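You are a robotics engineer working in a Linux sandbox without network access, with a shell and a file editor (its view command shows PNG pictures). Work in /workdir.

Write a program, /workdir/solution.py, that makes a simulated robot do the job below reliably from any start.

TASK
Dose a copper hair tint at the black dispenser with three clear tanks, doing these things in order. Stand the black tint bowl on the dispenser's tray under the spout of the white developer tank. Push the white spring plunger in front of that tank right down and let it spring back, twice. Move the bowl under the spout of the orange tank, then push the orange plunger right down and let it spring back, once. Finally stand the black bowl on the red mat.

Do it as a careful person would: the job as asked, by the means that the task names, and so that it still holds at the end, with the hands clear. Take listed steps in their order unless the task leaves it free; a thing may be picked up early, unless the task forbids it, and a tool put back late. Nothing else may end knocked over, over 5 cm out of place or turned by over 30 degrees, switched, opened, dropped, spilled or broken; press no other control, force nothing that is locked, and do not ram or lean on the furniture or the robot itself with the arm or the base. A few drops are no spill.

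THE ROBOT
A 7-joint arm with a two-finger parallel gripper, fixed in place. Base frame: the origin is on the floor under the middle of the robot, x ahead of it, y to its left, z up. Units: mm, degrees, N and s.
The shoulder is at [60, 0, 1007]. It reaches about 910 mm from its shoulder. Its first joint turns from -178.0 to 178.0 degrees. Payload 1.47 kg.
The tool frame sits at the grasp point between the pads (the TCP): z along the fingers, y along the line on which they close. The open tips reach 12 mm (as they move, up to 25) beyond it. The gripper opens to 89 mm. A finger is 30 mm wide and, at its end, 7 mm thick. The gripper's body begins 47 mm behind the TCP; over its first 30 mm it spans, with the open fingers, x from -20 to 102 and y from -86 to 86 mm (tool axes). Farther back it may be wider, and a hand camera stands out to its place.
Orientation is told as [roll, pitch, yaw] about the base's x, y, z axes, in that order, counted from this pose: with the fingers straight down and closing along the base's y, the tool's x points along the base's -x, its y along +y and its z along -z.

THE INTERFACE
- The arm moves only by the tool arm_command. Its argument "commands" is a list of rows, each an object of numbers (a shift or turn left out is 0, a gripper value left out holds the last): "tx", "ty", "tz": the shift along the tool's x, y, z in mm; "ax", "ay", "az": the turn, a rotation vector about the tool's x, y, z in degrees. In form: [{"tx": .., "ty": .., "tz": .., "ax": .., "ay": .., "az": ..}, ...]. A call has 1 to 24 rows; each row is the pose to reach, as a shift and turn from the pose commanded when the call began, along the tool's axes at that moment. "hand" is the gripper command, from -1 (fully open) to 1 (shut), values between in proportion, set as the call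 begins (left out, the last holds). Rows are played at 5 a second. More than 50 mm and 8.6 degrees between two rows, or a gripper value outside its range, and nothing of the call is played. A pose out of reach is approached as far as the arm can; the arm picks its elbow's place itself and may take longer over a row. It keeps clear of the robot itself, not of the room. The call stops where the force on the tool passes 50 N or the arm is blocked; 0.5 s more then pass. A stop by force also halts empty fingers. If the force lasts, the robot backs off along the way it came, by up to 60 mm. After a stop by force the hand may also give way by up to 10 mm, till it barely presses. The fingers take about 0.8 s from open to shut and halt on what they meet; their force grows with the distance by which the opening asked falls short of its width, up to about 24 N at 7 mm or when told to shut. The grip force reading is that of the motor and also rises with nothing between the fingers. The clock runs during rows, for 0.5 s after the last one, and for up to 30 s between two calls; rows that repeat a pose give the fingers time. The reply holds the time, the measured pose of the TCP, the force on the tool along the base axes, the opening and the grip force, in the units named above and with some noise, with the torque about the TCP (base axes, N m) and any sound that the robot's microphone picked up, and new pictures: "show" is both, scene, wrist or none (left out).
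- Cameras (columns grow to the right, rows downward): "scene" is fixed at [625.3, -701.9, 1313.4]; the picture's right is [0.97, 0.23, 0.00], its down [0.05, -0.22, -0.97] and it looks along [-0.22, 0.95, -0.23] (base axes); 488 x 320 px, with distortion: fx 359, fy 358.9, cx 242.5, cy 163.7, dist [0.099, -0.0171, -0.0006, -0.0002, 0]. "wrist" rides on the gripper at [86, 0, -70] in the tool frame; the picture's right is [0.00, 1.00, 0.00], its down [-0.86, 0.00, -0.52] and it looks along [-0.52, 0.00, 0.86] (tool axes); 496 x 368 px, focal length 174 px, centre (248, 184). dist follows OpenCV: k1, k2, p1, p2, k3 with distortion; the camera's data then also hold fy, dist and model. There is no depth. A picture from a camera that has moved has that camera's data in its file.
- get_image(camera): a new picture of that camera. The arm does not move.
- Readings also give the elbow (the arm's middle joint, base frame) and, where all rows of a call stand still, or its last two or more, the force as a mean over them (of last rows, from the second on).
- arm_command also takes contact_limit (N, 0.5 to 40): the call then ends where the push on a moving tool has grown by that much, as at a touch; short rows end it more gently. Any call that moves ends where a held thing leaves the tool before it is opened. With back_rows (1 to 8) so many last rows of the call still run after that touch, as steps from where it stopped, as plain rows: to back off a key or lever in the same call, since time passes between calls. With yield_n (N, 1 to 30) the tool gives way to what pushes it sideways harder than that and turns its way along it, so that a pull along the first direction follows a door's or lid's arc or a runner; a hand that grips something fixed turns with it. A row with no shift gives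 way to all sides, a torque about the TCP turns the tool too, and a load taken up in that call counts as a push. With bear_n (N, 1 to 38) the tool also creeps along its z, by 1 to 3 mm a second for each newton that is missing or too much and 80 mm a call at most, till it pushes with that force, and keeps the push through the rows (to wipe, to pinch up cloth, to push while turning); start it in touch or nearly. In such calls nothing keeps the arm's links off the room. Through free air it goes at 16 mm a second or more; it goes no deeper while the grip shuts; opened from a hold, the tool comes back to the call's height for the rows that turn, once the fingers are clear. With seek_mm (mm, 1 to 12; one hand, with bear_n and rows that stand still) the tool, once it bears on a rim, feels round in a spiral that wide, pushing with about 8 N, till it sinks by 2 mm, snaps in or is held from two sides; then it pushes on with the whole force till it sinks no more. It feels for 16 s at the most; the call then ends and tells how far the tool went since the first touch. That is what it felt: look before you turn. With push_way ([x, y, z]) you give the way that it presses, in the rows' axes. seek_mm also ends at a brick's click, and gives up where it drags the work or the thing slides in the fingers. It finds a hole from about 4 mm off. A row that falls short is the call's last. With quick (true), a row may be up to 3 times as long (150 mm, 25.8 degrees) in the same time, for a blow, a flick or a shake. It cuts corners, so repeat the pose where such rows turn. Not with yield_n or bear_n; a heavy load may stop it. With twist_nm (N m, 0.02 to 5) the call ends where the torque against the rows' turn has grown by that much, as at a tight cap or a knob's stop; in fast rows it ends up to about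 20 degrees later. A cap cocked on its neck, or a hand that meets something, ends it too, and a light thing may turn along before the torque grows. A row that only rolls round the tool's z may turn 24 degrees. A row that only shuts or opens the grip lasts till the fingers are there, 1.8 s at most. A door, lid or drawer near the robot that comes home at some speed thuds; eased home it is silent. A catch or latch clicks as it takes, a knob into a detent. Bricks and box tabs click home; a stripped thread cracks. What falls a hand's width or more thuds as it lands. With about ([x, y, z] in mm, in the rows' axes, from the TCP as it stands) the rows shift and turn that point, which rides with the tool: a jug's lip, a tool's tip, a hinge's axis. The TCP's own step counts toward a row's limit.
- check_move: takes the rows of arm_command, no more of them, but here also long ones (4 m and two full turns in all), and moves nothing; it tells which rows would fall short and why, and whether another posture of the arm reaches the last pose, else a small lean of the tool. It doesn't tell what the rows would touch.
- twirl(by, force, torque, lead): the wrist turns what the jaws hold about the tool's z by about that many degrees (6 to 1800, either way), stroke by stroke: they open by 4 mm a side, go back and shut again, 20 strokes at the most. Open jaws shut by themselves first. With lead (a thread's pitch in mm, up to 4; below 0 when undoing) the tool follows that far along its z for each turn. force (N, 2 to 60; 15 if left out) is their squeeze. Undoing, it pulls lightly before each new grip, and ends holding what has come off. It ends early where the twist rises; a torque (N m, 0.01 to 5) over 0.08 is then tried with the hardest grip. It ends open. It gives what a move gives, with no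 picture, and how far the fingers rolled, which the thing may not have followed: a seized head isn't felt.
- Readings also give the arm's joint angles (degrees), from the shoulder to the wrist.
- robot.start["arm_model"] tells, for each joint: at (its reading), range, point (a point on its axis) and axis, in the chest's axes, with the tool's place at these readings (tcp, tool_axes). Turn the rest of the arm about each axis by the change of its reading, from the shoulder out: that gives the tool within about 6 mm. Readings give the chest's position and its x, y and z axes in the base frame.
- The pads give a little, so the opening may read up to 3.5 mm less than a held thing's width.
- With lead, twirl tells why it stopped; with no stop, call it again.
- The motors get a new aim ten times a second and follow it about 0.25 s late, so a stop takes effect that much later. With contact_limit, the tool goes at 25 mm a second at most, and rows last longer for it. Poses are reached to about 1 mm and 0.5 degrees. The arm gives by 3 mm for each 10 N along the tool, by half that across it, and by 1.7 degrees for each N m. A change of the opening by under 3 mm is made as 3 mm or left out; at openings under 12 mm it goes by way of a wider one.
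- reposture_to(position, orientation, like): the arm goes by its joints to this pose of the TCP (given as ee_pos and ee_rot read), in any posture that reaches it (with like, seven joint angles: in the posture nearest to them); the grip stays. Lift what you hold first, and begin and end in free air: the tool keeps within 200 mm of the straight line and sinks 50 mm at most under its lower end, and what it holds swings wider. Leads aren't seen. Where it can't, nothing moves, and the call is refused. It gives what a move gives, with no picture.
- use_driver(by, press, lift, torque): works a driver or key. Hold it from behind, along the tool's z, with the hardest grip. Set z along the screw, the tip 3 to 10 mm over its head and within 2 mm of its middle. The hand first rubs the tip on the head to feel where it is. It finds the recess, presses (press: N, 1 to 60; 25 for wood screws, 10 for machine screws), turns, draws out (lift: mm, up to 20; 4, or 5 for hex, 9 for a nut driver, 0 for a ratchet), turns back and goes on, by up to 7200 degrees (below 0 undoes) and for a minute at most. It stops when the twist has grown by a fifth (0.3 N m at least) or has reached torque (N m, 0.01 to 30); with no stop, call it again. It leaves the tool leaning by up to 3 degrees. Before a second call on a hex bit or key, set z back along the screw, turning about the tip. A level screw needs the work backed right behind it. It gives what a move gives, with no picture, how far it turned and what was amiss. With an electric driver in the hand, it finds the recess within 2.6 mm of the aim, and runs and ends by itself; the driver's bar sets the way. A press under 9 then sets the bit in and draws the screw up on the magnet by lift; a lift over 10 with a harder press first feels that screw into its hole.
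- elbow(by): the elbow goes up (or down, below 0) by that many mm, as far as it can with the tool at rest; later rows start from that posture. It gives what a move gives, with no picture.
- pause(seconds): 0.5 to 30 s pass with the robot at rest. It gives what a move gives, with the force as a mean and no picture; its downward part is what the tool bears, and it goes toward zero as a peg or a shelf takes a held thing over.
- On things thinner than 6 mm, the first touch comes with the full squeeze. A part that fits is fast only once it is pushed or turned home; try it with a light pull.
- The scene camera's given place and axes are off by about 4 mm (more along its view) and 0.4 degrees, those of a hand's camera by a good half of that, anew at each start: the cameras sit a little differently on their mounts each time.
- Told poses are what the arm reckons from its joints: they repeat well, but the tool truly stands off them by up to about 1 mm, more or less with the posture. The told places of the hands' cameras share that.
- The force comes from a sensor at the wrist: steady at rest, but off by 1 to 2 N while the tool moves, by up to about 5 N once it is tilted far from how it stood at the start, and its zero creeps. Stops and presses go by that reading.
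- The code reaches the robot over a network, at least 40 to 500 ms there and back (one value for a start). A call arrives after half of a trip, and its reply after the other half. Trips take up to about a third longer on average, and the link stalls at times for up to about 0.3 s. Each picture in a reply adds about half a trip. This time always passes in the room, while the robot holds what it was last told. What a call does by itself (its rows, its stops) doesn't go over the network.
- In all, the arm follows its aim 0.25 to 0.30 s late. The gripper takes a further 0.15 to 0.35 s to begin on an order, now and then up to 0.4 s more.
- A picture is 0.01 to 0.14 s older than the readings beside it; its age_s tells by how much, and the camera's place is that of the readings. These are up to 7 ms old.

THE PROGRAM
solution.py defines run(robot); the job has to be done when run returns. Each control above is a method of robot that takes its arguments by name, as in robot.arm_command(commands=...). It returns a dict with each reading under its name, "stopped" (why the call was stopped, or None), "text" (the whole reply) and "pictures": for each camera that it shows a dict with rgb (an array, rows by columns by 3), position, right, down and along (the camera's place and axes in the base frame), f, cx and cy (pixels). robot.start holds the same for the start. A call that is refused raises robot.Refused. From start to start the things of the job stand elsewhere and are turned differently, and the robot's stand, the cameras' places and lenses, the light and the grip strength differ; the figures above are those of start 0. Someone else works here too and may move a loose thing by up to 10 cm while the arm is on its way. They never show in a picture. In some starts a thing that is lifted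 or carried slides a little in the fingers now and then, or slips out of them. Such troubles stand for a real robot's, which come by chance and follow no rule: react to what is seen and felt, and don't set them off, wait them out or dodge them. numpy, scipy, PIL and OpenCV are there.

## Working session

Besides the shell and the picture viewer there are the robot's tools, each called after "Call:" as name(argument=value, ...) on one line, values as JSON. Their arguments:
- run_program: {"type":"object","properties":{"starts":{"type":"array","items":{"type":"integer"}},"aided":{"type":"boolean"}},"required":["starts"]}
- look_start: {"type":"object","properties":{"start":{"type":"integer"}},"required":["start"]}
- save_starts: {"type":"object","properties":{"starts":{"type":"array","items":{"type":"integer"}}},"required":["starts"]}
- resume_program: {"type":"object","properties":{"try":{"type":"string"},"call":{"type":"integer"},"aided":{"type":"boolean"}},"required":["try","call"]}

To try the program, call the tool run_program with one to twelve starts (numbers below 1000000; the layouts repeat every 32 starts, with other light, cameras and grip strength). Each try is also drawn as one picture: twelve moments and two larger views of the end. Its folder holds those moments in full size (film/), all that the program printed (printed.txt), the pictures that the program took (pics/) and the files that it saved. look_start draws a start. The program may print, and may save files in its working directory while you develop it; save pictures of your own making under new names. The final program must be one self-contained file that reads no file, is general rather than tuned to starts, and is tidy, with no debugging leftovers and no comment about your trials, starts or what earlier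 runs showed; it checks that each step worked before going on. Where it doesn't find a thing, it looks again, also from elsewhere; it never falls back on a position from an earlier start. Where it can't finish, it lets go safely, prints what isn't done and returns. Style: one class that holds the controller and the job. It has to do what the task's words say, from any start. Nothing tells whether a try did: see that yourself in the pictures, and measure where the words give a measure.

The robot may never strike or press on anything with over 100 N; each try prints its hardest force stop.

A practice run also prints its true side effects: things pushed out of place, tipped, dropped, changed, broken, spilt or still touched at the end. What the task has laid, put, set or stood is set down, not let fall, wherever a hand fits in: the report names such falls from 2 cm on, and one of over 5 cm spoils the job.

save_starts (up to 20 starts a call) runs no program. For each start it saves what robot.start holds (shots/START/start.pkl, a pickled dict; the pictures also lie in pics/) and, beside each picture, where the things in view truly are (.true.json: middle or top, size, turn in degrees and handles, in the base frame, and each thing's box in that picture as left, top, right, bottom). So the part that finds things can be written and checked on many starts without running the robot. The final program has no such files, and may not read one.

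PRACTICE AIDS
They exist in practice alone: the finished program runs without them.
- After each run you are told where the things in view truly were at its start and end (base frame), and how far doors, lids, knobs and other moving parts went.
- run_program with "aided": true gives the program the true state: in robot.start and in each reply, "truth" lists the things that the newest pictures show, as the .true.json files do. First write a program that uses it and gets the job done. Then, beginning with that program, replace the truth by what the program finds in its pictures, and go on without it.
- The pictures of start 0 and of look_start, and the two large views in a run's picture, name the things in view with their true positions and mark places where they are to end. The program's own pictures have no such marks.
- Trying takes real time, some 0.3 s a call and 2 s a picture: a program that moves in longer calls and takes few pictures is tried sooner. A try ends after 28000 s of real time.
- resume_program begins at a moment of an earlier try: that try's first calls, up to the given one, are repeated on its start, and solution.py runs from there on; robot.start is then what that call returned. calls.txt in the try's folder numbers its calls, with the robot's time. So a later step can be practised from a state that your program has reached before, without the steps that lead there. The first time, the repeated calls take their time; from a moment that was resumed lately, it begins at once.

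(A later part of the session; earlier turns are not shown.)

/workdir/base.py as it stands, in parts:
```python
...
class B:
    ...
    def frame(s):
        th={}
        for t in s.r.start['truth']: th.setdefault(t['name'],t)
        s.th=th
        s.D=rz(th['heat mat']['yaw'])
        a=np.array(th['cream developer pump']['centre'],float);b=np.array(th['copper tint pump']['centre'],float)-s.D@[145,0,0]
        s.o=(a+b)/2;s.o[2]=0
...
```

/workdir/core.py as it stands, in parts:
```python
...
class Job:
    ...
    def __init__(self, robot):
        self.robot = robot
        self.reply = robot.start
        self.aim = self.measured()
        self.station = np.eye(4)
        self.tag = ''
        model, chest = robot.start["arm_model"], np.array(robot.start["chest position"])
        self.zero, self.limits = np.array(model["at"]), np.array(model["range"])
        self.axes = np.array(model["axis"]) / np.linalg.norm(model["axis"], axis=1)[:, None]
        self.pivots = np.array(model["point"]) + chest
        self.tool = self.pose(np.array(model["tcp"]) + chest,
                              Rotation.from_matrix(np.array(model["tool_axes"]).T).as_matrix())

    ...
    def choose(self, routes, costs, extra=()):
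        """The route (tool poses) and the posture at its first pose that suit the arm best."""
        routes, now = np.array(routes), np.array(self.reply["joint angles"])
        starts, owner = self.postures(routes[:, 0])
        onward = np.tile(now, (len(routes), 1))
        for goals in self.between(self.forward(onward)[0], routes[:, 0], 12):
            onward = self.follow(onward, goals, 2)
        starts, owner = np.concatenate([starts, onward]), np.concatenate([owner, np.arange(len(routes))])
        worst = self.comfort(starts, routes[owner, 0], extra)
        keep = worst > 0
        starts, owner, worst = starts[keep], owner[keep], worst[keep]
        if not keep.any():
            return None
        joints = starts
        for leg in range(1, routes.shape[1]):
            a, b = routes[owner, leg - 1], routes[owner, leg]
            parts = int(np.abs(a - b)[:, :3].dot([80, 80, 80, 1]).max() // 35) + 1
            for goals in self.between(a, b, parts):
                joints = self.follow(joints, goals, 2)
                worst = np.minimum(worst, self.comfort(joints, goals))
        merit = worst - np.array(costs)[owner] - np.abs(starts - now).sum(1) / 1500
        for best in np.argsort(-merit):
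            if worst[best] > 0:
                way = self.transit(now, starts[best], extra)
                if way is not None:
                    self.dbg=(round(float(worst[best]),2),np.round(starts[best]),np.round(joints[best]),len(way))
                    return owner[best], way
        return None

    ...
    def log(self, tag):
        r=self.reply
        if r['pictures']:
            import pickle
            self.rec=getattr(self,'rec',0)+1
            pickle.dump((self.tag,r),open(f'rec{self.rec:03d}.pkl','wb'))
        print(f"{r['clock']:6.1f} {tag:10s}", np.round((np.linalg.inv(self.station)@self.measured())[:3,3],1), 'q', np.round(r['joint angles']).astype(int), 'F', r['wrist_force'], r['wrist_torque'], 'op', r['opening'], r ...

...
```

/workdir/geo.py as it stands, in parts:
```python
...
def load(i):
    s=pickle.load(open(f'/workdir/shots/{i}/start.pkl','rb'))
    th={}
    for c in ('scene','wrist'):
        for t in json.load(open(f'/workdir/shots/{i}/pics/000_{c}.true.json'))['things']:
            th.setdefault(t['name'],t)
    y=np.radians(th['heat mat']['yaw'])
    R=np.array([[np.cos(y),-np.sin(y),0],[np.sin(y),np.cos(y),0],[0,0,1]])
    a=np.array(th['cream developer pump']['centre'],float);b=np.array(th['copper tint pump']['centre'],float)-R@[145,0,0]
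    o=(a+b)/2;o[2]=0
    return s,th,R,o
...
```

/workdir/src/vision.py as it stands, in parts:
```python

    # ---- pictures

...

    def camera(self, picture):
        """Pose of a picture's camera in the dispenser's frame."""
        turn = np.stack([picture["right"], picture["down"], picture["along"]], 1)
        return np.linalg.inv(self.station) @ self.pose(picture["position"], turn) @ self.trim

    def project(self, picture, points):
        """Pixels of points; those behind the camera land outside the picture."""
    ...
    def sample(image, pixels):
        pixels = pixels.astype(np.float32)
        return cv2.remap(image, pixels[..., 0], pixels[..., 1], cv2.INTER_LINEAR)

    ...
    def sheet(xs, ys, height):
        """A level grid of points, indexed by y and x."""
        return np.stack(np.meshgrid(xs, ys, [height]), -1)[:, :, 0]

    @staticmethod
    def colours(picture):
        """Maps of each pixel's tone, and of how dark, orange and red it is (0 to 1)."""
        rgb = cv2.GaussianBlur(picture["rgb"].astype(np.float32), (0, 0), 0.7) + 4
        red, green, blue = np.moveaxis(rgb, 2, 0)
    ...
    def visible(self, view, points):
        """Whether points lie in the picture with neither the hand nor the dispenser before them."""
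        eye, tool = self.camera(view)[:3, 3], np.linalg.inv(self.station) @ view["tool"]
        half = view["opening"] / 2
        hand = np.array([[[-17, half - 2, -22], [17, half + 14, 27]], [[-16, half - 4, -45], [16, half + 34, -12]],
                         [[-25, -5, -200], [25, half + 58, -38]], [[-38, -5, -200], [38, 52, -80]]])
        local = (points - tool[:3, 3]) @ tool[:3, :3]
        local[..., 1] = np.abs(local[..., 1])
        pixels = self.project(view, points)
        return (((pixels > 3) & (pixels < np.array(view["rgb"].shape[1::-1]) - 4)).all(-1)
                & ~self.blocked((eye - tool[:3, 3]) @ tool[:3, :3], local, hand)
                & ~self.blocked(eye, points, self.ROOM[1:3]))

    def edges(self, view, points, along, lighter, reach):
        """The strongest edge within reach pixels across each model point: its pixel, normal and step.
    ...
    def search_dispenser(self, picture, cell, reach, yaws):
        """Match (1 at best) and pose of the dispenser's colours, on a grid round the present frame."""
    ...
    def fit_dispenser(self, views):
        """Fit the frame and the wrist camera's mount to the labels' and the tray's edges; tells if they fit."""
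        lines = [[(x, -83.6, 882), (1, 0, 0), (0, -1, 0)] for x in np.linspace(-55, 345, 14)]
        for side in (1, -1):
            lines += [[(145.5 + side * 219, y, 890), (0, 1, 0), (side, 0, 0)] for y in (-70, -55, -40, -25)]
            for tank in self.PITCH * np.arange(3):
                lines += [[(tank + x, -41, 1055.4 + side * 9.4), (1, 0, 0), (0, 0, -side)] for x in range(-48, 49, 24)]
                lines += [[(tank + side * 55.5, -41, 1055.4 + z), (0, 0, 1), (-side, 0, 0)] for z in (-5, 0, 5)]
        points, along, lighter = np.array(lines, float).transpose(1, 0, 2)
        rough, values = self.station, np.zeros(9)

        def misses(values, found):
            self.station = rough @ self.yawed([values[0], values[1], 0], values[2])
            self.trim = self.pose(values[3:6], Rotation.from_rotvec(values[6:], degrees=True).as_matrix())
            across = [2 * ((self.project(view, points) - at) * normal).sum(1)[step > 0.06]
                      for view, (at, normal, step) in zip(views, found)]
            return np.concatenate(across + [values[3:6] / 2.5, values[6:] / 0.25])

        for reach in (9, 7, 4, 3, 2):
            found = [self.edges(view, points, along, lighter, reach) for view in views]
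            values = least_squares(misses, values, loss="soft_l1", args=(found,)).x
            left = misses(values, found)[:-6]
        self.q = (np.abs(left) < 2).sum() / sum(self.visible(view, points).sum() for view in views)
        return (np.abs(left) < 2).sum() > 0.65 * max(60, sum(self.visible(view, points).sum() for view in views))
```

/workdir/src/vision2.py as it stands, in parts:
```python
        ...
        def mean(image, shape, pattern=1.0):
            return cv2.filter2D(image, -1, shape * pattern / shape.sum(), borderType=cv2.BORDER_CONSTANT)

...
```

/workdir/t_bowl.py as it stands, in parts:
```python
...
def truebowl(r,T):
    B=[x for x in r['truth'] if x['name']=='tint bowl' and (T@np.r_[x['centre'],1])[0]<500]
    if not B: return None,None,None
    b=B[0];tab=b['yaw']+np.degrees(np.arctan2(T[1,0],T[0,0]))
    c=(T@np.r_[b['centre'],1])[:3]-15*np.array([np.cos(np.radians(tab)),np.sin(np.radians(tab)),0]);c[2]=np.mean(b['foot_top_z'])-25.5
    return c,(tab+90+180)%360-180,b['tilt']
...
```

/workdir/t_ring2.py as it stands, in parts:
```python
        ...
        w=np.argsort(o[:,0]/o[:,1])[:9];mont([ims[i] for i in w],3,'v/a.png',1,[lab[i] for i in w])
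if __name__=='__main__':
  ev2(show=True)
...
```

```bash
cd /workdir && cat > src/a_head.py <<'E'
"""Dose a copper hair tint at the three-tank dispenser and stand the bowl on the red mat."""

from itertools import product

import cv2
import numpy as np
from scipy.ndimage import uniform_filter1d
from scipy.optimize import least_squares
from scipy.spatial.transform import Rotation

UP = np.array([0.0, 0.0, 1.0])


class TintDosing:
    """The controller and the job.

    Poses are 4 x 4 matrices in the dispenser's frame, which is found in the pictures: its origin lies on the
    floor under the white plunger, x runs along the tanks and y into the dispenser. A bearing is an angle round
    the bowl, anticlockwise from the side that faces away from the dispenser.
    """

    COUNTER, MAT, TRAY = 880.0, 887.0, 892.0
    PITCH, CAP_TOP, STROKE = 145.0, 1120.0, 22.0
    RIM_R, FOOT_R, RIM_H, WALL_SLOPE = 59.0, 43.0, 50.0, 15.0
    OPENING = 34.0

    # Boxes that the arm keeps off: the dispenser's column, head, spouts and tanks, then the counter,
    # the wall, the shelf, the mixer and the things beyond it.
    ROOM = np.array([
        [[-73, 88, 880], [363, 150, 1032]], [[-73, -41, 1032], [363, 150, 1077]],
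        [[-7, -7, 1006], [297, 7, 1032]], [[-48, 48, 1077], [338, 146, 1265]],
        [[-90, -365, 0], [1600, 200, 892]], [[-2000, 180, 0], [2000, 400, 2500]],
        [[-50, 20, 1370], [1600, 200, 2000]], [[400, -165, 880], [600, 150, 940]],
        [[440, -105, 880], [560, 150, 1190]], [[600, -330, 880], [1600, 200, 960]]], float)
    PLUNGERS = np.array([[-18, -18, 1077], [308, 18, 1120]], float)

    # Balls (x, y, z, radius) that cover the fingers, the knuckles, the body and the camera in the tool's frame.
    HAND = np.array([
        [0, 12, 8, 19], [0, -12, 8, 19], [0, 24, -22, 20], [0, -24, -22, 20], [0, 57, -47, 13], [0, -57, -47, 13],
        [0, 28, -70, 25], [0, -28, -70, 25], [0, 22, -105, 31], [0, -22, -105, 31], [0, 10, -140, 39],
        [0, -10, -140, 39], [0, 0, -175, 50], [0, 0, -215, 48], [0, 0, -250, 55], [-42, 0, -101, 26],
        [86, 0, -78, 24]], float)
    MAST = np.array([-85.0, 162.0, 0.0, 1.0])

    # Holds on the rim (bearing, side, swing) with which the hand stays clear of the dispenser's head.
    HOLDS = [(side * bearing, side, swing) for side in (1, -1) for bearing, swing in
             ((34, 48), (24, 55), (33, 55), (42, 55), (16, 62), (27, 62), (38, 62), (50, 62))]

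    def __init__(self, robot):
        self.robot, self.reply = robot, robot.start
        self.aim = self.measured()
        self.station, self.trim, self.doubt = np.eye(4), np.eye(4), 50.0
        self.bowl, self.tab, self.mat, self.holds = None, None, None, self.HOLDS
        self.mount = np.linalg.inv(self.aim) @ self.camera(self.view())
        self.mount[:3, :3] = Rotation.from_matrix(self.mount[:3, :3]).as_matrix()
        model, chest = robot.start["arm_model"], np.array(robot.start["chest position"])
        self.zero, self.limits = np.array(model["at"]), np.array(model["range"])
        self.axes = np.array(model["axis"]) / np.linalg.norm(model["axis"], axis=1)[:, None]
        self.pivots = np.array(model["point"]) + chest
        self.tool = self.pose(model["tcp"] + chest, Rotation.from_matrix(np.transpose(model["tool_axes"])).as_matrix())

    # ---- geometry

    @staticmethod
    def pose(place, turn=np.eye(3)):
        pose = np.eye(4)
        pose[:3, :3], pose[:3, 3] = turn, place
        return pose

    @classmethod
    def yawed(cls, place, degrees):
        return cls.pose(place, Rotation.from_euler("z", degrees, degrees=True).as_matrix())

    @classmethod
    def shifted(cls, pose, shift):
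        return cls.pose(pose[:3, 3] + shift, pose[:3, :3])

    @staticmethod
    def wrap(degrees):
        return (degrees + 180.0) % 360.0 - 180.0

    @staticmethod
    def apart(a, b):
        """Level distance between two places."""
        return np.hypot(a[0] - b[0], a[1] - b[1])

    @staticmethod
    def gap(a, b):
        """Distance and angle between two poses."""
        return (np.linalg.norm(a[:3, 3] - b[:3, 3]),
                np.degrees(Rotation.from_matrix(a[:3, :3].T @ b[:3, :3]).magnitude()))

    @staticmethod
    def between(a, b, parts):
        """Poses, or stacks of them, from a (left out) to b in equal parts."""
        turn = Rotation.from_matrix(np.swapaxes(a[..., :3, :3], -1, -2) @ b[..., :3, :3]).as_rotvec()
        for share in np.arange(1, parts + 1) / parts:
            pose = a + share * (b - a)
            pose[..., :3, :3] = a[..., :3, :3] @ Rotation.from_rotvec(share * turn).as_matrix()
            yield pose

    # ---- the arm's model

    def forward(self, joints):
        """Tool poses, joint places and joint axes for a stack of postures."""
        chain = np.tile(np.linalg.inv(self.station), (len(joints), 1, 1))
        link = np.tile(np.eye(4), (len(joints), 1, 1))
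        pivots, axes = [], []
        for axis, pivot, angle in zip(self.axes, self.pivots, np.radians(joints - self.zero).T):
            axes.append(chain[:, :3, :3] @ axis)
            pivots.append(chain[:, :3, :3] @ pivot + chain[:, :3, 3])
            link[:, :3, :3] = Rotation.from_rotvec(angle[:, None] * axis).as_matrix()
            link[:, :3, 3] = pivot - link[:, :3, :3] @ pivot
            chain = chain @ link
        return chain @ self.tool, np.stack(pivots, 1), np.stack(axes, 1)

    @staticmethod
    def slopes(tools, pivots, axes):
        """How the tool shifts (in units of 300 mm) and turns with each joint."""
        return np.concatenate([np.cross(axes, tools[:, None, :3, 3] - pivots) / 300, axes], 2)

    def follow(self, joints, goals, rounds, freedom=np.ones(7)):
        """Postures that come nearer to the goals with the least change of the joints, as the arm's own do."""
        for _ in range(rounds):
            tools, pivots, axes = self.forward(joints)
            slopes = self.slopes(tools, pivots, axes) * freedom[:, None]
            turn = Rotation.from_matrix(goals[:, :3, :3] @ tools[:, :3, :3].transpose(0, 2, 1)).as_rotvec()
            miss = np.concatenate([(goals - tools)[:, :3, 3] / 300, turn], 1)
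            normal = slopes.transpose(0, 2, 1) @ slopes + 1e-4 * np.eye(6)
            step = np.degrees(slopes @ np.linalg.solve(normal, miss[..., None]))[..., 0]
            joints = joints + step / np.maximum(1, np.abs(step).max(1, keepdims=True) / 25)
        return joints

    def clearance(self, balls, radii, boxes):
        """The least distance from each set of balls to the boxes."""
        outside = np.maximum(np.maximum(boxes[:, 0] - balls[..., None, :], balls[..., None, :] - boxes[:, 1]), 0)
        return (np.linalg.norm(outside, axis=-1).min(-1) - radii).min(-1) - self.doubt

    def hand(self, tools):
        return self.HAND[:, :3] @ np.swapaxes(tools[..., :3, :3], -1, -2) + tools[..., None, :3, 3]

    def room(self, tools, pivots, boxes):
        """Distances of the hand and of the forearm from the boxes, and of both from the robot itself."""
        shoulder, elbow, wrist = pivots[:, 0], pivots[:, 3], pivots[:, 4]
        hand = self.hand(tools)
        forearm = wrist[:, None] + np.linspace(0, 1, 5)[:, None] * (elbow - wrist)[:, None]
        near, radii = np.concatenate([hand, wrist[:, None]], 1), np.append(self.HAND[:, 3], 65)
        body = [(shoulder - 200 * UP, 75), (shoulder - 100 * UP, 75), (shoulder, 110), ((shoulder + elbow) / 2, 90)]
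        own = [(np.linalg.norm(near - at[:, None], axis=2) - radii - size).min(1) for at, size in body]
        mast = np.linalg.solve(self.station, self.MAST)[:2]
        own.append(np.linalg.norm(np.concatenate([hand, forearm], 1)[..., :2] - mast, axis=2).min(1) - 90)
        return np.array([self.clearance(hand, self.HAND[:, 3], boxes),
                         self.clearance(forearm, np.array([65, 70, 80, 95, 110]), boxes), np.min(own, 0)])

    def comfort(self, joints, goals):
        """How well postures reach their goals and keep off joint ends and obstacles: 1 at best, unusable below 0."""
        tools, pivots, axes = self.forward(joints)
        slopes = self.slopes(tools, pivots, axes)
        agility = np.sqrt(np.abs(np.linalg.eigvalsh(slopes.transpose(0, 2, 1) @ slopes)[:, 0]))
        ends = np.minimum(joints - self.limits[:, 0], self.limits[:, 1] - joints).min(1)
        hand, forearm, own = self.room(tools, pivots, self.ROOM)
        miss = np.abs(goals - tools)[:, :3].dot([30, 30, 30, 1]).max(1)
        return np.min([(ends - 8) / 30, (joints[:, 3] - 35) / 30, (agility - 0.06) / 0.12, (hand - 5) / 11,
                       (forearm - 10) / 50, own / 60, (pivots[:, 3, 2] - pivots[:, 0, 2] - 80) / 120,
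                       2 - miss / 2, np.ones(len(joints))], 0)

    def postures(self, goals):
        """Elbow-up postures for the goals, and the number of each one's goal."""
        now = np.array([self.reply["joint angles"]])
        tools, pivots, _ = self.forward(now)
        onward = now.repeat(len(goals), 0)
        for step in self.between(tools.repeat(len(goals), 0), goals, 12):
            onward = self.follow(onward, step, 2)
        wrists = (goals[:, :3, 3] - 250 * goals[:, :3, 2] - pivots[0, 0]) @ self.station[:3, :3].T
        heading = np.degrees(np.arctan2(wrists[:, 1], wrists[:, 0]))
        wrist_ways = ((-60, 60), (60, 60), (0, 10), (-110, 10), (110, 10), (-50, -30), (50, -30))
        seeds = np.array([[-0.8 * swing, 0, swing, 120, twist, bend, 0]
                          for swing, (twist, bend) in product(range(-60, 61, 20), wrist_ways)], float)
        owner = np.repeat(np.arange(len(goals)), len(seeds))
        joints = (seeds + heading[:, None, None] * np.eye(7)[0]).reshape(-1, 7)
        joints = self.follow(joints, goals[owner], 22, freedom=np.array([1, 1, 0.3, 1, 1, 1, 1]))
        joints[:, ::2] = self.wrap(joints[:, ::2])
        return np.concatenate([joints, onward]), np.concatenate([owner, np.arange(len(goals))])

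    def rate(self, routes):
        """Postures from which routes can be followed, each with its route's number and the least comfort on it."""
        routes = np.array(routes)
        clear = self.clearance(self.hand(routes), self.HAND[:, 3], self.ROOM).min(1) if len(routes) else np.zeros(0)
        free = np.flatnonzero(clear > 5)
        if not len(free):
            return np.zeros((0, 7)), free, np.zeros(0)
        starts, owner = self.postures(routes[free, 0])
        joints, owner = starts, free[owner]
        worst = self.comfort(joints, routes[owner, 0])
        for leg in range(1, routes.shape[1]):
            starts, joints, owner, worst = (values[worst > 0] for values in (starts, joints, owner, worst))
            if not len(owner):
                break
            a, b = routes[owner, leg - 1], routes[owner, leg]
            for goals in self.between(a, b, int(np.abs(a - b)[:, :3].dot([80, 80, 80, 1]).max() // 35) + 1):
                joints = self.follow(joints, goals, 2)
                worst = np.minimum(worst, self.comfort(joints, goals))
        return starts[worst > 0], owner[worst > 0], worst[worst > 0]

    def transit(self, start, end):
        """Postures that lead from one posture to another through free air, or None."""
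        boxes = [*self.ROOM, self.PLUNGERS]
        if self.bowl is not None:
            boxes.append(self.bowl + [[-90, -90, 0], [90, 90, self.RIM_H + 10]])
        middle, shares = (start + end) / 2, np.linspace(0, 1, 25)[:, None]
        raised = [np.array([middle[0] + middle[2], -20, 0, bend, 0, 200 - bend, middle[6]]) for bend in (100, 80)]
        for way in [[start, end]] + [[start, via, end] for via in raised]:
            tools, pivots, _ = self.forward(np.concatenate([a + shares * (b - a) for a, b in zip(way, way[1:])]))
            room = self.room(tools, pivots, np.array(boxes))
            if (room.min(1) > np.min([room[:, 0], room[:, -1], [25, 15, 5]], 0) - 3).all():
                return way
        return None

    # ---- motion

    def measured(self):
        """The tool's pose in the base frame."""
        turn = Rotation.from_euler("xyz", self.reply["ee_rot"], degrees=True).as_matrix()
        return self.pose(self.reply["ee_pos"], turn * [-1, 1, -1])

    def here(self):
        return np.linalg.solve(self.station, self.measured())

    def play(self, poses, step, settle, **options):
        """Lead the tool through poses in straight lines, step mm a row; tells whether nothing stopped it."""
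        rows = [self.aim]
        for pose in poses:
            far, wide = self.gap(rows[-1], self.station @ pose)
            rows += self.between(rows[-1], self.station @ pose, int(max(far / step, wide / min(6, step / 3))) + 1)
        rows = rows[1:] + rows[-1:] * settle
        for first in range(0, len(rows), 24):
            batch = rows[first:first + 24]
            commands = [dict(zip(("tx", "ty", "tz", "ax", "ay", "az"),
                                 [*row[:3, 3].tolist(), *Rotation.from_matrix(row[:3, :3]).as_rotvec(degrees=True).tolist()]))
                        for row in np.linalg.inv(self.aim) @ batch]
            self.reply = self.robot.arm_command(commands=commands, **options)
            if self.reply["stopped"] or "out of reach" in self.reply["text"]:
                self.aim = self.measured()
                return False
            self.aim = batch[-1]
        return True

    def move(self, poses, step=30.0, settle=1, **options):
        """Go through poses in free air; tells whether the tool got to the last."""
        for _ in range(2):
            if not self.play(poses, step, settle, **options):
                return False
            far, wide = self.gap(self.measured(), self.aim)
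            if far < 2.5 and wide < 1.2:
                return True
            self.aim, poses = self.measured(), poses[-1:]
        return far < 6 and wide < 3

    def fingers(self, opening):
        if abs(self.reply["opening"] - opening) > 3:
            self.play([], 1, 6, hand=1 - opening / 44.5)

    def travel(self, way):
        """Go through postures by the joints, or else let the tool follow the same path."""
        for start, end in zip(way, way[1:]):
            stages = np.linspace(start, end, int(np.abs(end - start).max() // 70) + 2)
            for last, joints in zip(stages, stages[1:]):
                path = self.forward(np.linspace(last, joints, 5)[1:])[0]
                goal = self.station @ path[-1]
                turn = Rotation.from_matrix(goal[:3, :3] * [-1, 1, -1]).as_euler("xyz", degrees=True)
                try:
                    self.reply = self.robot.reposture_to(position=goal[:3, 3].tolist(), orientation=turn.tolist(),
                                                         like=joints.tolist())
                    self.aim = self.measured()
                except self.robot.Refused:
                    self.move(path)
                if self.gap(self.measured(), goal)[0] > 20:
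                    return False
        return True

    def go(self, routes, costs):
        """Bring the tool to the start of the route that suits the arm best: that route's number, or None."""
        for _ in range(2):
            now = np.array(self.reply["joint angles"])
            starts, owner, worst = self.rate(routes)
            merit = worst - np.array(costs)[owner] - np.abs(starts - now).sum(1) / 1500
            ways = ((owner[best], self.transit(now, starts[best])) for best in np.argsort(-merit)[:150])
            number, way = next((found for found in ways if found[1]), (None, None))
            if way is None or self.travel(way):
                return number
        return None
E
cat > src/b_vision.py <<'E'

    # ---- pictures

    def view(self):
        """The newest wrist picture, with the state of the hand that shows in it."""
        return dict(self.reply["pictures"]["wrist"], tool=self.measured(), opening=self.reply["opening"])

    def look(self, show="wrist"):
        """A new wrist picture, taken at rest."""
        self.play([], 1, 1, show=show)
        return self.view()

    def look_at(self, target, back, height, side):
        """A wrist picture of a place from in front and above, with the hand to one side; None if out of reach."""
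        options, routes = list(product((-90, 0, 90), (back, 0.65 * back), (40, 65, 90, 115))), []
        for aside, away, roll in options:
            along = np.array([-aside, away, -height]) / np.linalg.norm([aside, away, height])
            right = np.cross(along, UP) / np.linalg.norm(along[:2])
            turn = Rotation.from_rotvec(side * roll * along, degrees=True).as_matrix()
            camera = self.pose(np.add(target, [aside, -away, height]),
                               turn @ np.stack([right, np.cross(along, right), along], 1))
            routes.append([camera @ np.linalg.inv(self.mount)])
        self.fingers(0)
        costs = [(abs(aside) + back - away) / 600 + abs(roll - 90) / 150 for aside, away, roll in options]
        return None if self.go(routes, costs) is None else self.look()

    def survey(self, side):
        """A wrist picture of the dispenser and the counter in front of it."""
        return self.look_at([90, -130, 950], 150, 310, side)
E
python - <<'E'
s=open('/workdir/src/vision.py').read()
s=s[s.index("    def camera(self, picture):"):]
s=s.replace("self.ROOM[1:3]","self.ROOM[:2]")
s=s.replace("""        self.q = (np.abs(left) < 2).sum() / sum(self.visible(view, points).sum() for view in views)
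""","")
s=s.replace("""        return np.stack(np.meshgrid(xs, ys, [height]), -1)[:, :, 0]
""","""        return np.stack(np.meshgrid(xs, ys, [height]), -1)[:, :, 0]

    @staticmethod
    def outward(bearings):
        return np.stack([np.sin(np.radians(bearings)), -np.cos(np.radians(bearings)), 0 * bearings], -1)
""")
open('/workdir/src/b_vision.py','a').write("\n"+s)
E
cat >> src/b_vision.py <<'E'

    def spot_dispenser(self):
        """Find the dispenser roughly, turning the arm aside for new pictures if need be."""
        for turn in (0, 0, 35, -70, -35):
            if turn:
                joints = np.array(self.reply["joint angles"])
                self.travel([joints, joints + turn * np.eye(7)[0]])
            self.look("both")
            match, station = max((self.search_dispenser(picture, 12, 1200, range(0, 360, 3))
                                  for picture in self.reply["pictures"].values()), key=lambda found: found[0])
            if match > 0.68:
                self.station = station
                return
        raise RuntimeError("the dispenser wasn't found")

    def measure_dispenser(self):
        """Fit the dispenser's frame to wrist pictures from two sides, and give those pictures."""
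        views = []
        for side in (1, -1, 1, -1):
            view = self.survey(side)
            if view is None:
                continue
            match, station = self.search_dispenser(view, 3, 90, range(-9, 10))
            if match > 0.6:
                self.station, self.doubt = station, 15.0
                views.append(view)
            if views and side < 0 and self.fit_dispenser(views[-2:]):
                self.doubt = 0.0
                return views[-2:]
        raise RuntimeError("the dispenser couldn't be measured")

    # ---- the mat and the bowl

    def see_mat(self, view):
        """Take the mat's outline from a picture; tells whether it shows."""
        xs, ys = np.arange(-200.0, 520.0, 3.0), np.arange(-520.0, -20.0, 3.0)
        points = self.sheet(xs, ys, self.MAT)
        red = (self.sample(self.colours(view)["red"], self.project(view, points)) > 0.5) & self.visible(view, points)
        _, labels, stats, _ = cv2.connectedComponentsWithStats(
            cv2.morphologyEx(red.astype(np.uint8), cv2.MORPH_OPEN, np.ones((3, 3))))
        red = points[(labels > 0) & (stats[labels, cv2.CC_STAT_AREA] > 400), :2].astype(np.float32)
        if len(red) < 1500 or min(cv2.minAreaRect(red)[1]) < 3 * self.FOOT_R:
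            return False
        self.mat = cv2.boxPoints(cv2.minAreaRect(red))
        return True

    def on_mat(self, place):
        """How far a place lies within the mat's outline."""
        return -np.inf if self.mat is None else cv2.pointPolygonTest(self.mat, (float(place[0]), float(place[1])), True)

    def standing(self, place):
        """The place at the level of what bears a bowl there."""
        on_tray = -73 < place[0] < 363 and place[1] > -84
        return np.array([*place[:2], self.TRAY if on_tray else self.MAT if self.on_mat(place) > 0 else self.COUNTER])

    def search_rim(self, view, points):
        """How well the rim of a dark bowl fits round each point of a grid 2 mm wide: long arcs count most."""
        pixels, maps = self.project(view, points), self.colours(view)
        seen = cv2.erode(self.visible(view, points).astype(np.float32), np.ones((3, 3)))
        tone = self.sample(maps["tone"], pixels)
        dx, dy = cv2.Sobel(tone, -1, 1, 0) * seen, cv2.Sobel(tone, -1, 0, 1) * seen
        xx, yy, xy = (cv2.GaussianBlur(image, (0, 0), 0.5) for image in (dx * dx, dy * dy, dx * dy))
        marks = []
        for x, y, _ in self.outward(np.arange(0, 360, 5)).tolist():
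            fit = np.maximum((xx - yy) * (x * x - y * y) + 4 * xy * x * y, 0) / (xx + yy + 0.05 ** 2)
            shift = np.array([[1, 0, -self.RIM_R / 2 * x], [0, 1, -self.RIM_R / 2 * y]])
            marks.append(cv2.warpAffine(fit ** 3 + 0.2 * (1 - seen), shift, seen.shape[::-1]))
        arcs = uniform_filter1d(marks, 6, axis=0, mode="wrap")
        rim = np.cbrt((arcs * np.roll(arcs, 6, 0) * np.roll(arcs, -6, 0)).mean(0))
        wall = np.abs(np.hypot(*np.mgrid[-56:57:2, -56:57:2]) - 52) < 4
        dark, shown = (cv2.filter2D(image, -1, wall / wall.sum())
                       for image in (seen * self.sample(maps["dark"], pixels), seen))
        return rim * np.clip(dark / (shown + 0.02) / 0.55, 0, 1) * (shown > 0.45)

    def fit_rim(self, view, foot):
        """Refine the bowl's place by its rim's edges; those on the bowl's outline count most."""
        out = self.outward(np.arange(0, 360, 5))
        rim, level = self.RIM_R * out + self.RIM_H * UP, foot[2]

        def misses(foot, at, normal, weight):
            return np.append(weight * ((self.project(view, foot + rim) - at) * normal).sum(1), foot[2] - level)

        for reach in (3, 2):
            at, normal, step = self.edges(view, foot + rim, np.cross(UP, out), None, reach)
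            outline = ((self.camera(view)[:3, 3] - foot - rim) * (out - 0.3 * UP)).sum(1) < 0
            weight = np.clip(step / 0.1, 0, 1) * np.where(outline, 2.0, 0.7)
            foot = least_squares(misses, foot, loss="soft_l1", args=(at, normal, weight)).x
        return self.standing(foot)

    def see_tab(self, view, trust):
        """The bearing of the bowl's handle: a dark tab that stands out from what lies beside it."""
        bearings, maps = np.arange(-180, 180, 2), self.colours(view)
        out = self.outward(bearings)[:, None]
        strips = [self.bowl + (self.RIM_H - 4) * UP + np.arange(68, 87, 3)[:, None] * out + aside * np.cross(UP, out)
                  for aside in (-15, -5, 5, 15)]
        tone = [self.sample(maps["tone"], self.project(view, strip)).mean(1) for strip in strips]
        dark = self.sample(maps["dark"], self.project(view, (strips[1] + strips[2]) / 2)).mean(1)
        left, right, within = np.abs(tone[0] - tone[1]), np.abs(tone[3] - tone[2]), np.abs(tone[1] - tone[2])
        match = dark * np.sqrt(left * right) / (np.sqrt(left * right) + within + 0.15)
        match = np.where(np.mean(self.visible(view, np.array(strips)), (0, 2)) > 0.8, match, 0.25)
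        if self.tab is not None:
            match += trust * np.exp(-(self.wrap(bearings - self.tab) / 20) ** 2)
        return bearings[uniform_filter1d(match, 3, mode="wrap").argmax()]

    def see_bowl(self, view):
        """Take the bowl's place and its handle's bearing from a picture; tells whether it shows clearly."""
        places, matches = [], []
        for level, near, far in ((self.COUNTER + 3, -400, -80), (self.TRAY, -130, 40)):
            points = self.sheet(np.arange(-180.0, 480.0, 2.0), np.arange(near - 64.0, far + 64.0, 2.0), level + self.RIM_H)
            matches.append(self.search_rim(view, points)[32:-32, 32:-32].ravel())
            places.append(points[32:-32, 32:-32].reshape(-1, 3) - self.RIM_H * UP)
        places, matches = np.concatenate(places), np.concatenate(matches)
        expected = np.zeros(len(places), bool) if self.bowl is None else self.apart(places.T, self.bowl) < 12
        matches = matches + 0.06 * expected
        best = matches.argmax()
        rival = matches[self.apart(places.T, places[best]) > 30].max()
        if matches[best] < max(0.46, rival + 0.06):
            return False
        self.bowl = self.fit_rim(view, self.standing(places[best]))
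        self.tab = self.see_tab(view, 0.4 if expected[best] else 0.1)
        return True

    def find_bowl(self):
        """See the bowl from where the hand is, or else from elsewhere."""
        if self.see_bowl(self.look()):
            return
        places = [] if self.bowl is None else [self.bowl]
        for place, side in product(places + [[40, -260, 0], [70, -40, 0], [220, -200, 0]], (1, -1)):
            view = self.look_at([place[0] + 50 * side, place[1], self.TRAY + self.RIM_H], 150, 210, side)
            if view is not None and self.see_bowl(view):
                return
        raise RuntimeError("the bowl wasn't found")
E
cat > src/c_job.py <<'E'

    # ---- carrying the bowl

    def grip(self, foot, bearing, side, swing):
        """The tool's pose that pinches the wall of a bowl at foot, swung to one side in the wall's plane."""
        slope, swing = np.radians([self.WALL_SLOPE, swing])
        out, along = np.array([0.0, -1.0, 0.0]), np.array([side, 0.0, 0.0])
        wall = out * np.sin(slope) + UP * np.cos(slope)
        z = along * np.sin(swing) - wall * np.cos(swing)
        x = along * np.cos(swing) + wall * np.sin(swing)
        place = (self.RIM_R - 2) * out + (self.RIM_H + 1) * UP - 3 * along
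        return self.yawed(foot, bearing) @ self.pose(place, np.stack([x, np.cross(z, x), z], 1))

    def approach(self, grip, foot):
        """The way to a grip: a lookout, a pose before the dispenser's head, one just off the rim, the grip."""
        backed = self.shifted(grip, -52 * grip[:3, 2])
        clear = self.shifted(backed, [0, np.clip(-110 - foot[1], -55, 0), 8])
        return [self.shifted(clear, [*(-70 * grip[:2, 2]), 62]), clear, backed, grip]

    def route(self, foot, goal, pick, put, side, swing):
        """All poses of a carry: four up to the grip, four just above the tray's level, four from the release on."""
        level = max(foot[2], goal[2]) + 8
        lane = -30 if foot[2] == goal[2] == self.TRAY else -135
        stops = [(foot[0], foot[1], pick), (foot[0], min(foot[1], lane), pick),
                 (goal[0], min(goal[1], lane), put), (goal[0], goal[1], put)]
        return (self.approach(self.grip(foot, pick, side, swing), foot)
                + [self.grip([x, y, level], bearing, side, swing) for x, y, bearing in stops]
                + self.approach(self.grip(goal, put, side, swing), goal)[::-1])

    def spot(self, tank):
        """Where the bowl stands under a tank's spout."""
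        return np.array([tank * self.PITCH, -4.0, self.TRAY])

    def handle_fits(self, goal, pick, put, side, margin):
        """Whether the bowl's handle keeps off the fingers and, on the tray, off the dispenser's column."""
        from_fingers = side * self.wrap(self.tab - pick)
        return not (-48 - margin < from_fingers < 38 + margin
                    or goal[2] == self.TRAY and abs(self.wrap(self.tab - pick + put)) > 165 - margin)

    def carries(self, goal):
        """Ways (pick, put, side, swing) to take the bowl to goal; under a spout only the usable holds fit."""
        free = goal[2] != self.TRAY
        ways = {}
        for bearing, side, swing in self.HOLDS if free else self.holds:
            picks = [bearing] if self.bowl[1] > -20 else bearing + np.arange(-160, 161, 20)
            for pick in picks if not free or self.bowl[1] > -20 else range(-160, 161, 40):
                for put in pick + np.arange(-90, 91, 30) if free else [bearing]:
                    if self.handle_fits(goal, pick, put, side, 12):
                        ways[pick, put, side, swing] = True
        return list(ways)

    def holding(self):
        return 3 < self.reply["opening"] < 20

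    def reach_bowl(self, goal):
        """Bring the open fingers round the bowl's wall, looking again on the way: the carry's route, or None."""
        ways = self.carries(goal)
        number = self.go([self.route(self.bowl, goal, *way) for way in ways], [abs(way[0] - way[1]) / 600 for way in ways])
        if number is None:
            raise RuntimeError("the arm has no way to carry the bowl")
        way, planned = ways[number], self.bowl
        self.fingers(self.OPENING)
        self.find_bowl()
        route = self.route(self.bowl, goal, *way)
        if (self.apart(self.bowl, planned) > 12 or self.gap(self.here(), route[0])[0] > 25
                or not self.handle_fits(goal, *way[:3], 0)):
            return None
        planned = self.bowl
        if self.move(route[1:3], step=20) and self.see_bowl(self.look()) and self.apart(self.bowl, planned) < 8:
            route = self.route(self.bowl, goal, *way)
            if self.move(route[2:4], step=8, contact_limit=5):
                return route
            self.move(route[2:3], step=10)
        self.move(route[1::-1], step=20)
        return None

    def carry(self, goal):
        """One try at carrying the bowl to goal, low and level. After a slip or a bump it is set down where it is."""
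        route = self.reach_bowl(goal)
        if route is None:
            return
        self.fingers(0)
        if self.holding():
            in_hand = np.linalg.solve(self.here(), self.yawed(self.bowl, self.tab))
            legs = [(route[4:5], {"step": 6}), (route[5:7], {"step": 14}), (route[7:8], {"step": 10, "contact_limit": 5})]
            all(self.move(poses, **options) and self.holding() for poses, options in legs)
            bowl = self.here() @ in_hand
            self.bowl, self.tab = self.standing(bowl[:3, 3]), np.degrees(np.arctan2(bowl[1, 0], bowl[0, 0]))
            if self.holding():
                self.play([self.shifted(self.here(), (self.bowl[2] - bowl[2, 3] - 8) * UP)], 2, 0, contact_limit=3)
        self.let_go()

    def let_go(self):
        """Open the fingers and draw them out of the bowl."""
        self.fingers(self.OPENING)
        away = self.approach(self.here(), self.bowl)
        if not (self.move(away[2:3], step=12, settle=0) and self.move(away[1::-1], step=20)):
            self.move([self.shifted(self.here(), [0, -40, 5])], step=10)

    def stand_bowl(self, goal, tolerance):
        """Carry the bowl until it is seen standing at goal."""
        for _ in range(10):
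            if self.apart(self.bowl, goal) < tolerance:
                self.find_bowl()
                if self.apart(self.bowl, goal) < tolerance:
                    return
            self.carry(goal)
        raise RuntimeError("the bowl couldn't be brought to its place")

    # ---- pushing a plunger

    def touch(self, tank, lean, bearing, roll):
        """The tool's pose with the lowest part of the shut fingertips on the middle of a plunger's cap."""
        turn = Rotation.from_euler("ZXZ", [bearing, 180 + lean, roll], degrees=True).as_matrix()
        corners = np.array(list(product((-15, 15), (-7, 7), (25,)))) @ turn.T
        lowest = corners[corners[:, 2] < corners[:, 2].min() + 0.5].mean(0)
        return self.pose([tank * self.PITCH, 0, self.CAP_TOP] - lowest, turn)

    def stroke(self, touch):
        """Push a plunger to its stop and let it spring back; tells whether it dosed."""
        if not self.move([self.shifted(touch, 10 * UP)], step=15, settle=3):
            return False
        idle, depth, clicked = self.reply["wrist_force"][2], self.STROKE + 4, False
        for _ in range(8):
            free = self.play([self.shifted(touch, -depth * UP)], 6, 2)
            push, sunk = self.reply["wrist_force"][2] - idle, (touch - self.here())[2, 3]
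            clicked = clicked or "click" in self.reply["text"]
            if not free or push > 19 or sunk > self.STROKE + 10:
                break
            depth += max(3, 0.4 * (22 - push))
        self.move([self.shifted(touch, 14 * UP)], step=9, settle=4)
        bottomed = push > 15 and abs(sunk - self.STROKE) < 7
        if clicked and not bottomed:
            raise RuntimeError("a plunger dosed, but wasn't felt to reach its stop")
        return bottomed

    def press(self, tank, strokes):
        """Make strokes with a tank's plunger; tells how many were made."""
        options = list(product((15, 30, 45), range(-70, 71, 35), range(0, 360, 45)))
        touches = [self.touch(tank, *option) for option in options]
        routes = [[self.shifted(touch, shift) for shift in ([0, -80, 30], [0, 0, 30], [0, 0, -self.STROKE])]
                  for touch in touches]
        self.fingers(0)
        number = self.go(routes, [lean / 120 for lean, _, _ in options])
        if number is None:
            raise RuntimeError("the arm has no way to the plunger")
        made = 0
        try:
            if self.move(routes[number][:2]):
                while made < strokes and self.stroke(touches[number]):
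                    made += 1
        finally:
            self.move(routes[number][1::-1])
        return made

    # ---- the job

    def get_bearings(self):
        """Find the dispenser, the mat and the bowl, and the holds with which the arm gets from spout to spout."""
        self.spot_dispenser()
        views = self.measure_dispenser()
        any(self.see_mat(view) for view in views[::-1])
        if not any([self.see_bowl(view) for view in views]):
            self.find_bowl()
        _, owner, worst = self.rate([self.route(self.spot(0), self.spot(1), hold[0], *hold) for hold in self.HOLDS])
        if len(owner):
            self.holds = [self.HOLDS[number] for number in np.unique(owner[worst >= min(0.5, 0.7 * worst.max())])]

    def dose(self, tank, strokes):
        """Stand the bowl under a tank's spout and work its plunger."""
        for _ in range(3):
            self.stand_bowl(self.spot(tank), 10)
            strokes -= self.press(tank, strokes)
            if not strokes:
                return
            self.measure_dispenser()
        raise RuntimeError("the plunger couldn't be pushed down")

    def serve(self):
        """Stand the bowl on the mat and check it from above, with the hand clear."""
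        for _ in range(4):
            for side in (1, -1, 1):
                view = self.survey(side)
                if view is not None and self.see_mat(view):
                    break
            else:
                raise RuntimeError("the mat wasn't found")
            self.see_bowl(view)
            if self.on_mat(self.bowl) > self.FOOT_R + 8:
                return
            x, y = self.mat.mean(0)
            self.stand_bowl(np.array([x, max(y, -300), self.MAT]), 20)
        raise RuntimeError("the bowl doesn't stand on the mat")

    def run(self):
        steps = [("finding the dispenser and the bowl", self.get_bearings),
                 ("two strokes of developer into the bowl", lambda: self.dose(0, 2)),
                 ("one stroke of copper tint into the bowl", lambda: self.dose(1, 1)),
                 ("standing the bowl on the mat", self.serve)]
        for number, (_, step) in enumerate(steps):
            try:
                step()
            except (RuntimeError, self.robot.Refused) as trouble:
                if self.holding():
                    self.play([self.shifted(self.here(), -30 * UP)], 2, 0, contact_limit=3)
                    self.let_go()
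                print(f"Stopped: {trouble}. Not done: {'; '.join(name for name, _ in steps[number:])}.")
                return
        print("The tint is dosed and the bowl stands on the mat.")


def run(robot):
    TintDosing(robot).run()
E
cat src/a_head.py src/b_vision.py src/c_job.py > final.py; python -c "import final"; wc -l final.py
```

```text
798 final.py
```

```bash
cd /workdir && cat > t_sim.py <<'E'
import sys,time,numpy as np
from geo import load
import final
from final import TintDosing,UP
class Sim(TintDosing):
    def __init__(s,i,rng=None):
        st,th,R,o=load(i)
        class Rb: start=st;Refused=KeyError
        super().__init__(Rb);s.true=s.pose(o,R);s.q=np.array(st['joint angles']);s.log=[];s.reply=dict(st)
        b=th['tint bowl'] if np.linalg.norm((th['tint bowl']['centre']-o)[:2])<500 else None
        import json
        for c in('scene','wrist'):
            for t in json.load(open(f'shots/{i}/pics/000_{c}.true.json'))['things']:
                if t['name']=='tint bowl' and np.linalg.norm((t['centre']-o)[:2])<500: b=t
        tab=b['yaw']-th['heat mat']['yaw'];c=R.T@(b['centre']-o)-15*np.array([np.cos(np.radians(tab)),np.sin(np.radians(tab)),0])
        s.b0=(np.array([c[0],c[1],880.]),tab+90)
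        if rng is not None:
            while 1:
                d=rng.uniform(-100,100,2);p=s.b0[0]+[*d,0]
                if np.hypot(*d)<100 and p[0]>-60 and -335<p[1]<-130: break
            s.b0=(p,rng.uniform(-180,180))
    def measured(s):
        if not hasattr(s,'q'): return super().measured()
        return s.station@s.forward(s.q[None])[0][0]
    def sync(s): s.reply['joint angles']=s.q;s.aim=s.measured()
    def travel(s,way): s.q=way[-1];s.sync();s.log.append('T%d:%d'%(len(way)-1,sum(abs(a-b).max() for a,b in zip(way,way[1:]))));return True
    def play(s,poses,step,settle,**k):
        for p in poses:
            a=s.here()
            for g in s.between(a,p,int(max(s.gap(a,p)[0]/20,s.gap(a,p)[1]/5))+1):
                s.q=s.follow(s.q[None],g[None],3)[0];s.low=min(getattr(s,'low',1),s.comfort(s.q[None],g[None])[0])
        s.sync()
        if 'hand' in k: s.reply['opening']=8 if k['hand']==1 and getattr(s,'around',0) else (1-k['hand'])*44.5;s.around=0
        s.around=k.get('contact_limit')==5 and s.reply['opening']>30
        return True
    def look(s,show=0): return 1
    def spot_dispenser(s): s.station=s.true
    def measure_dispenser(s):
        for side in(1,-1):
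            if s.survey(side) is None: s.log.append('NOSURVEY')
            s.doubt=15
        s.doubt=0;s.bowl,s.tab=s.b0;return [1]
    def see_mat(s,v): s.mat=np.float32([[138,-91],[302,-91],[302,-381],[138,-381]]);return True
    def see_bowl(s,v): return True
    def stroke(s,t): s.move([s.shifted(t,-22*UP)]);s.move([s.shifted(t,14*UP)]);return True
    def go(s,routes,costs):
        t=time.time();n=super().go(routes,costs);s.tmax=max(getattr(s,'tmax',0),time.time()-t)
        if len(routes[0])>1 and n is not None:
            q=s.q;low=getattr(s,'low',1);s.low=1;s.play(routes[n],1,1);s.log.append('[%d c%.2f]'%(len(routes),s.low));s.q=q;s.low=low;s.sync()
            s.last=n
        return n
    def reach_bowl(s,goal):
        w=s.carries(goal);r=super().reach_bowl(goal);s.log.append(str(tuple(int(x) for x in w[s.last])).replace(' ',''));return r
if __name__=='__main__':
    rng=np.random.default_rng(int(sys.argv[3])) if len(sys.argv)>3 else None
    final.print=lambda m:out.append(m[:60] if m[0]=='S' else 'ok')
    for i in range(int(sys.argv[1]),int(sys.argv[2])):
        out=[];s=Sim(i,rng);s.run();print(i,len(s.holds),' '.join(s.log),*out,'%.1fs'%s.tmax,flush=True)
E
export OMP_NUM_THREADS=1 OPENBLAS_NUM_THREADS=1; (python t_sim.py 0 16 > o1.txt 2>&1 &  python t_sim.py 16 32 > o2.txt 2>&1; wait); cat o1.txt o2.txt
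```

```text
0 11 T1:206 T1:197 T1:33 [93 c0.66] (-22,-42,-1,55) T1:31 [120 c1.00] T1:39 [10 c0.93] (-42,-42,-1,55) T1:39 [120 c1.00] T1:175 T1:200 [105 c0.93] (-42,-42,-1,55) T1:239 ok 2.4s
1 4 T1:78 T1:184 T1:88 [34 c0.75] (110,50,1,62) T1:58 [120 c1.00] T1:57 [4 c0.48] (50,50,1,62) T2:170 [120 c0.68] T1:79 T1:148 [112 c0.89] (50,50,1,62) T1:144 ok 1.9s
2 10 T1:202 T1:227 T1:30 [95 c0.74] (2,-38,-1,62) T1:51 [120 c1.00] T1:58 [10 c0.95] (-50,-50,-1,62) T1:78 [120 c1.00] T1:200 T1:62 [112 c0.89] (33,3,1,55) T1:48 ok 3.0s
3 7 T2:127 T1:179 T1:181 [64 c0.74] (50,50,1,62) T1:26 [120 c1.00] T1:31 [7 c0.89] (50,50,1,62) T1:35 [120 c1.00] T1:27 T1:20 [105 c0.69] (27,-3,1,62) T1:15 ok 3.7s
4 14 T1:42 T1:247 T1:32 [150 c0.49] (7,-33,-1,55) T1:91 [120 c1.00] T1:86 [14 c1.00] (-33,-33,-1,55) T1:65 [120 c1.00] T1:260 T1:28 [112 c0.75] (33,3,1,55) T1:26 ok 3.1s
5 3 T1:131 T1:151 T1:110 [28 c0.75] (-30,-50,-1,62) T1:48 [120 c1.00] T1:58 [3 c0.84] (-42,-42,-1,55) T1:36 [120 c1.00] T1:77 T1:84 [63 c0.88] (-50,-80,-1,62) T1:90 ok 1.0s
6 12 T1:37 T1:232 T1:102 [113 c0.54] (-58,-38,-1,62) T2:205 [120 c0.50] T1:191 [3 c0.98] (-38,-38,-1,62) T1:89 [120 c1.00] T1:252 T2:211 [21 c0.73] (-42,-42,-1,55) T1:137 ok 1.7s
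7 7 T1:231 T1:203 T1:30 [63 c0.74] (-38,-38,-1,62) T1:232 [120 c1.00] T1:241 [7 c0.92] (-42,-42,-1,55) T1:27 [120 c1.00] T1:138 T1:157 [105 c0.90] (-50,-50,-1,62) T1:161 ok 1.9s
8 8 T1:181 T1:202 T1:31 [85 c0.49] (-50,-50,-1,62) T1:36 [120 c1.00] T1:36 [1 c0.77] (-50,-50,-1,62) T1:32 [120 c1.00] T1:177 T1:198 [7 c0.97] (-50,-50,-1,62) T2:187 ok 0.8s
9 14 T1:214 T1:241 T1:24 [141 c0.60] (-7,-27,-1,62) T1:72 [120 c0.99] T1:83 [14 c0.91] (-33,-33,-1,55) T1:18 [120 c1.00] T1:219 T1:217 [112 c0.94] (-27,-27,-1,62) T1:253 ok 2.9s
10 13 T1:57 T1:236 T1:21 [120 c0.75] (2,-38,-1,62) T1:79 [120 c0.66] T1:103 [13 c0.99] (-50,-50,-1,62) T1:57 [120 c0.50] T1:233 T1:31 [112 c0.94] (33,3,1,55) T1:28 ok 3.2s
11 8 T1:207 T1:198 T1:22 [80 c0.75] (2,-38,-1,62) T1:221 [120 c1.00] T1:237 [5 c0.92] (-42,-42,-1,55) T1:39 [120 c1.00] T1:188 T1:205 [56 c0.92] (-42,-42,-1,55) T1:198 ok 1.4s
12 7 T1:51 T1:210 T1:44 [59 c0.65] (4,-16,-1,62) T1:84 [120 c0.50] T1:96 [7 c0.93] (-27,-27,-1,62) T1:64 [120 c1.00] T1:196 T1:66 [112 c0.88] (42,12,1,55) T1:20 ok 2.6s
13 7 T1:223 T1:205 T1:184 [66 c0.51] (87,27,1,62) T2:220 [120 c1.00] T1:169 [2 c0.72] (27,27,1,62) T1:104 [120 c1.00] T1:47 T1:50 [77 c0.65] (16,-14,1,62) T1:60 ok 1.2s
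14 12 T1:32 T1:236 T1:119 [100 c0.68] (-73,-33,-1,55) T1:107 [120 c1.00] T1:144 [12 c1.00] (33,33,1,55) T1:22 [120 c1.00] T1:28 T1:18 [112 c0.64] (16,-14,1,62) T1:18 ok 2.7s
15 12 T1:69 T1:233 T1:31 [128 c0.75] (13,-27,-1,62) T1:76 [120 c1.00] T1:104 [12 c0.93] (-42,-42,-1,55) T1:42 [120 c1.00] T1:165 T1:64 [112 c0.87] (33,3,1,55) T1:44 ok 2.8s
16 8 T1:237 T1:216 T1:75 [76 c0.29] (116,16,1,62) Stopped: the arm has no way to the plunger. Not done: two st 1.3s
17 5 T1:60 T1:209 T1:48 [49 c0.65] (24,-16,-1,62) T1:89 [120 c0.33] T1:104 [5 c0.92] (-27,-27,-1,62) T1:68 [120 c1.00] T1:195 T1:55 [112 c0.84] (42,12,1,55) T1:20 ok 3.7s
18 12 T1:60 T1:203 T1:70 [118 c0.75] (2,-38,-1,62) T1:29 [120 c1.00] T1:27 [12 c0.93] (-38,-38,-1,62) T1:37 [120 c0.84] T1:225 T1:234 [112 c0.98] (-50,-50,-1,62) T1:243 ok 3.7s
19 9 T1:64 T1:194 T1:194 [84 c0.68] (62,42,1,55) T1:33 [120 c0.99] T1:31 [2 c0.93] (42,42,1,55) T1:41 [120 c1.00] T1:54 T1:53 [14 c0.72] (50,-10,1,62) T1:22 ok 1.1s
20 5 T1:272 T1:185 T1:84 [46 c0.73] (13,-27,-1,62) T1:103 [120 c0.71] T1:101 [5 c0.85] (-27,-27,-1,62) T1:72 [120 c1.00] T1:195 T1:31 [112 c0.76] (42,12,1,55) T1:20 ok 2.6s
21 8 T1:82 T2:187 T1:194 [86 c0.65] (82,42,1,55) T1:34 [120 c1.00] T1:31 [8 c0.88] (42,42,1,55) T1:27 [120 c1.00] T1:24 T2:151 [112 c0.67] (27,-3,1,62) T1:23 ok 2.2s
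22 4 T1:107 T1:177 T1:74 [33 c0.62] (90,50,1,62) T1:82 [120 c1.00] T1:80 [4 c0.61] (50,50,1,62) T1:84 [120 c0.99] T1:67 T1:137 [112 c1.00] (50,50,1,62) T1:137 ok 1.8s
23 14 T1:58 T1:233 T1:52 [127 c0.75] (33,-27,-1,62) T1:29 [120 c1.00] T1:38 [11 c1.00] (-33,-33,-1,55) T1:54 [120 c1.00] T1:168 T1:50 [91 c0.85] (33,3,1,55) T1:29 ok 2.4s
24 2 T1:41 T1:201 T1:71 [19 c0.67] (33,-27,-1,62) T1:77 [120 c0.50] T1:75 [2 c0.83] (-27,-27,-1,62) T1:80 [120 c1.00] T1:192 T1:32 [84 c0.86] (42,12,1,55) T1:21 ok 2.7s
25 6 T1:160 T1:134 T1:107 [58 c0.84] (38,38,1,62) T1:68 [120 c1.00] T1:70 [4 c0.75] (38,38,1,62) T1:66 [120 c1.00] T1:48 T1:93 [98 c0.75] (38,38,1,62) T1:88 ok 1.3s
26 7 T1:286 T1:193 T2:192 [61 c0.75] (50,50,1,62) T1:27 [120 c1.00] T1:29 [7 c0.93] (42,42,1,55) T1:28 [120 c1.00] T1:26 T1:165 [112 c0.91] (33,3,1,55) T1:26 ok 2.7s
27 8 T1:74 T1:178 T1:76 [68 c0.75] (110,50,1,62) T1:76 [120 c1.00] T2:184 [8 c0.93] (-42,-42,-1,55) T1:34 [120 c1.00] T1:150 T1:168 [112 c0.91] (-50,-50,-1,62) T1:169 ok 2.1s
28 7 T1:52 T2:194 T1:52 [76 c0.56] (24,-16,-1,62) T1:85 [120 c1.00] T1:168 [7 c0.93] (42,42,1,55) T1:28 [120 c1.00] T1:26 T1:165 [112 c0.91] (33,3,1,55) T1:27 ok 3.0s
29 12 T1:52 T1:241 T1:34 [117 c0.54] (26,-34,-1,48) T1:79 [120 c1.00] T1:238 [11 c0.93] (42,42,1,55) T1:32 [120 c1.00] T1:35 T1:26 [91 c0.66] (33,3,1,55) T1:25 ok 1.9s
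30 7 T1:278 T1:193 T1:188 [68 c0.75] (30,50,1,62) T1:26 [120 c1.00] T1:29 [5 c0.93] (42,42,1,55) T1:28 [120 c1.00] T1:26 T1:165 [56 c0.91] (33,3,1,55) T1:26 ok 1.5s
31 3 T1:87 T1:173 T1:54 [29 c0.75] (70,50,1,62) T1:72 [120 c1.00] T1:71 [3 c0.88] (50,50,1,62) T1:76 [120 c0.66] T1:63 T1:105 [112 c0.91] (42,42,1,55) T1:116 ok 1.7s
```

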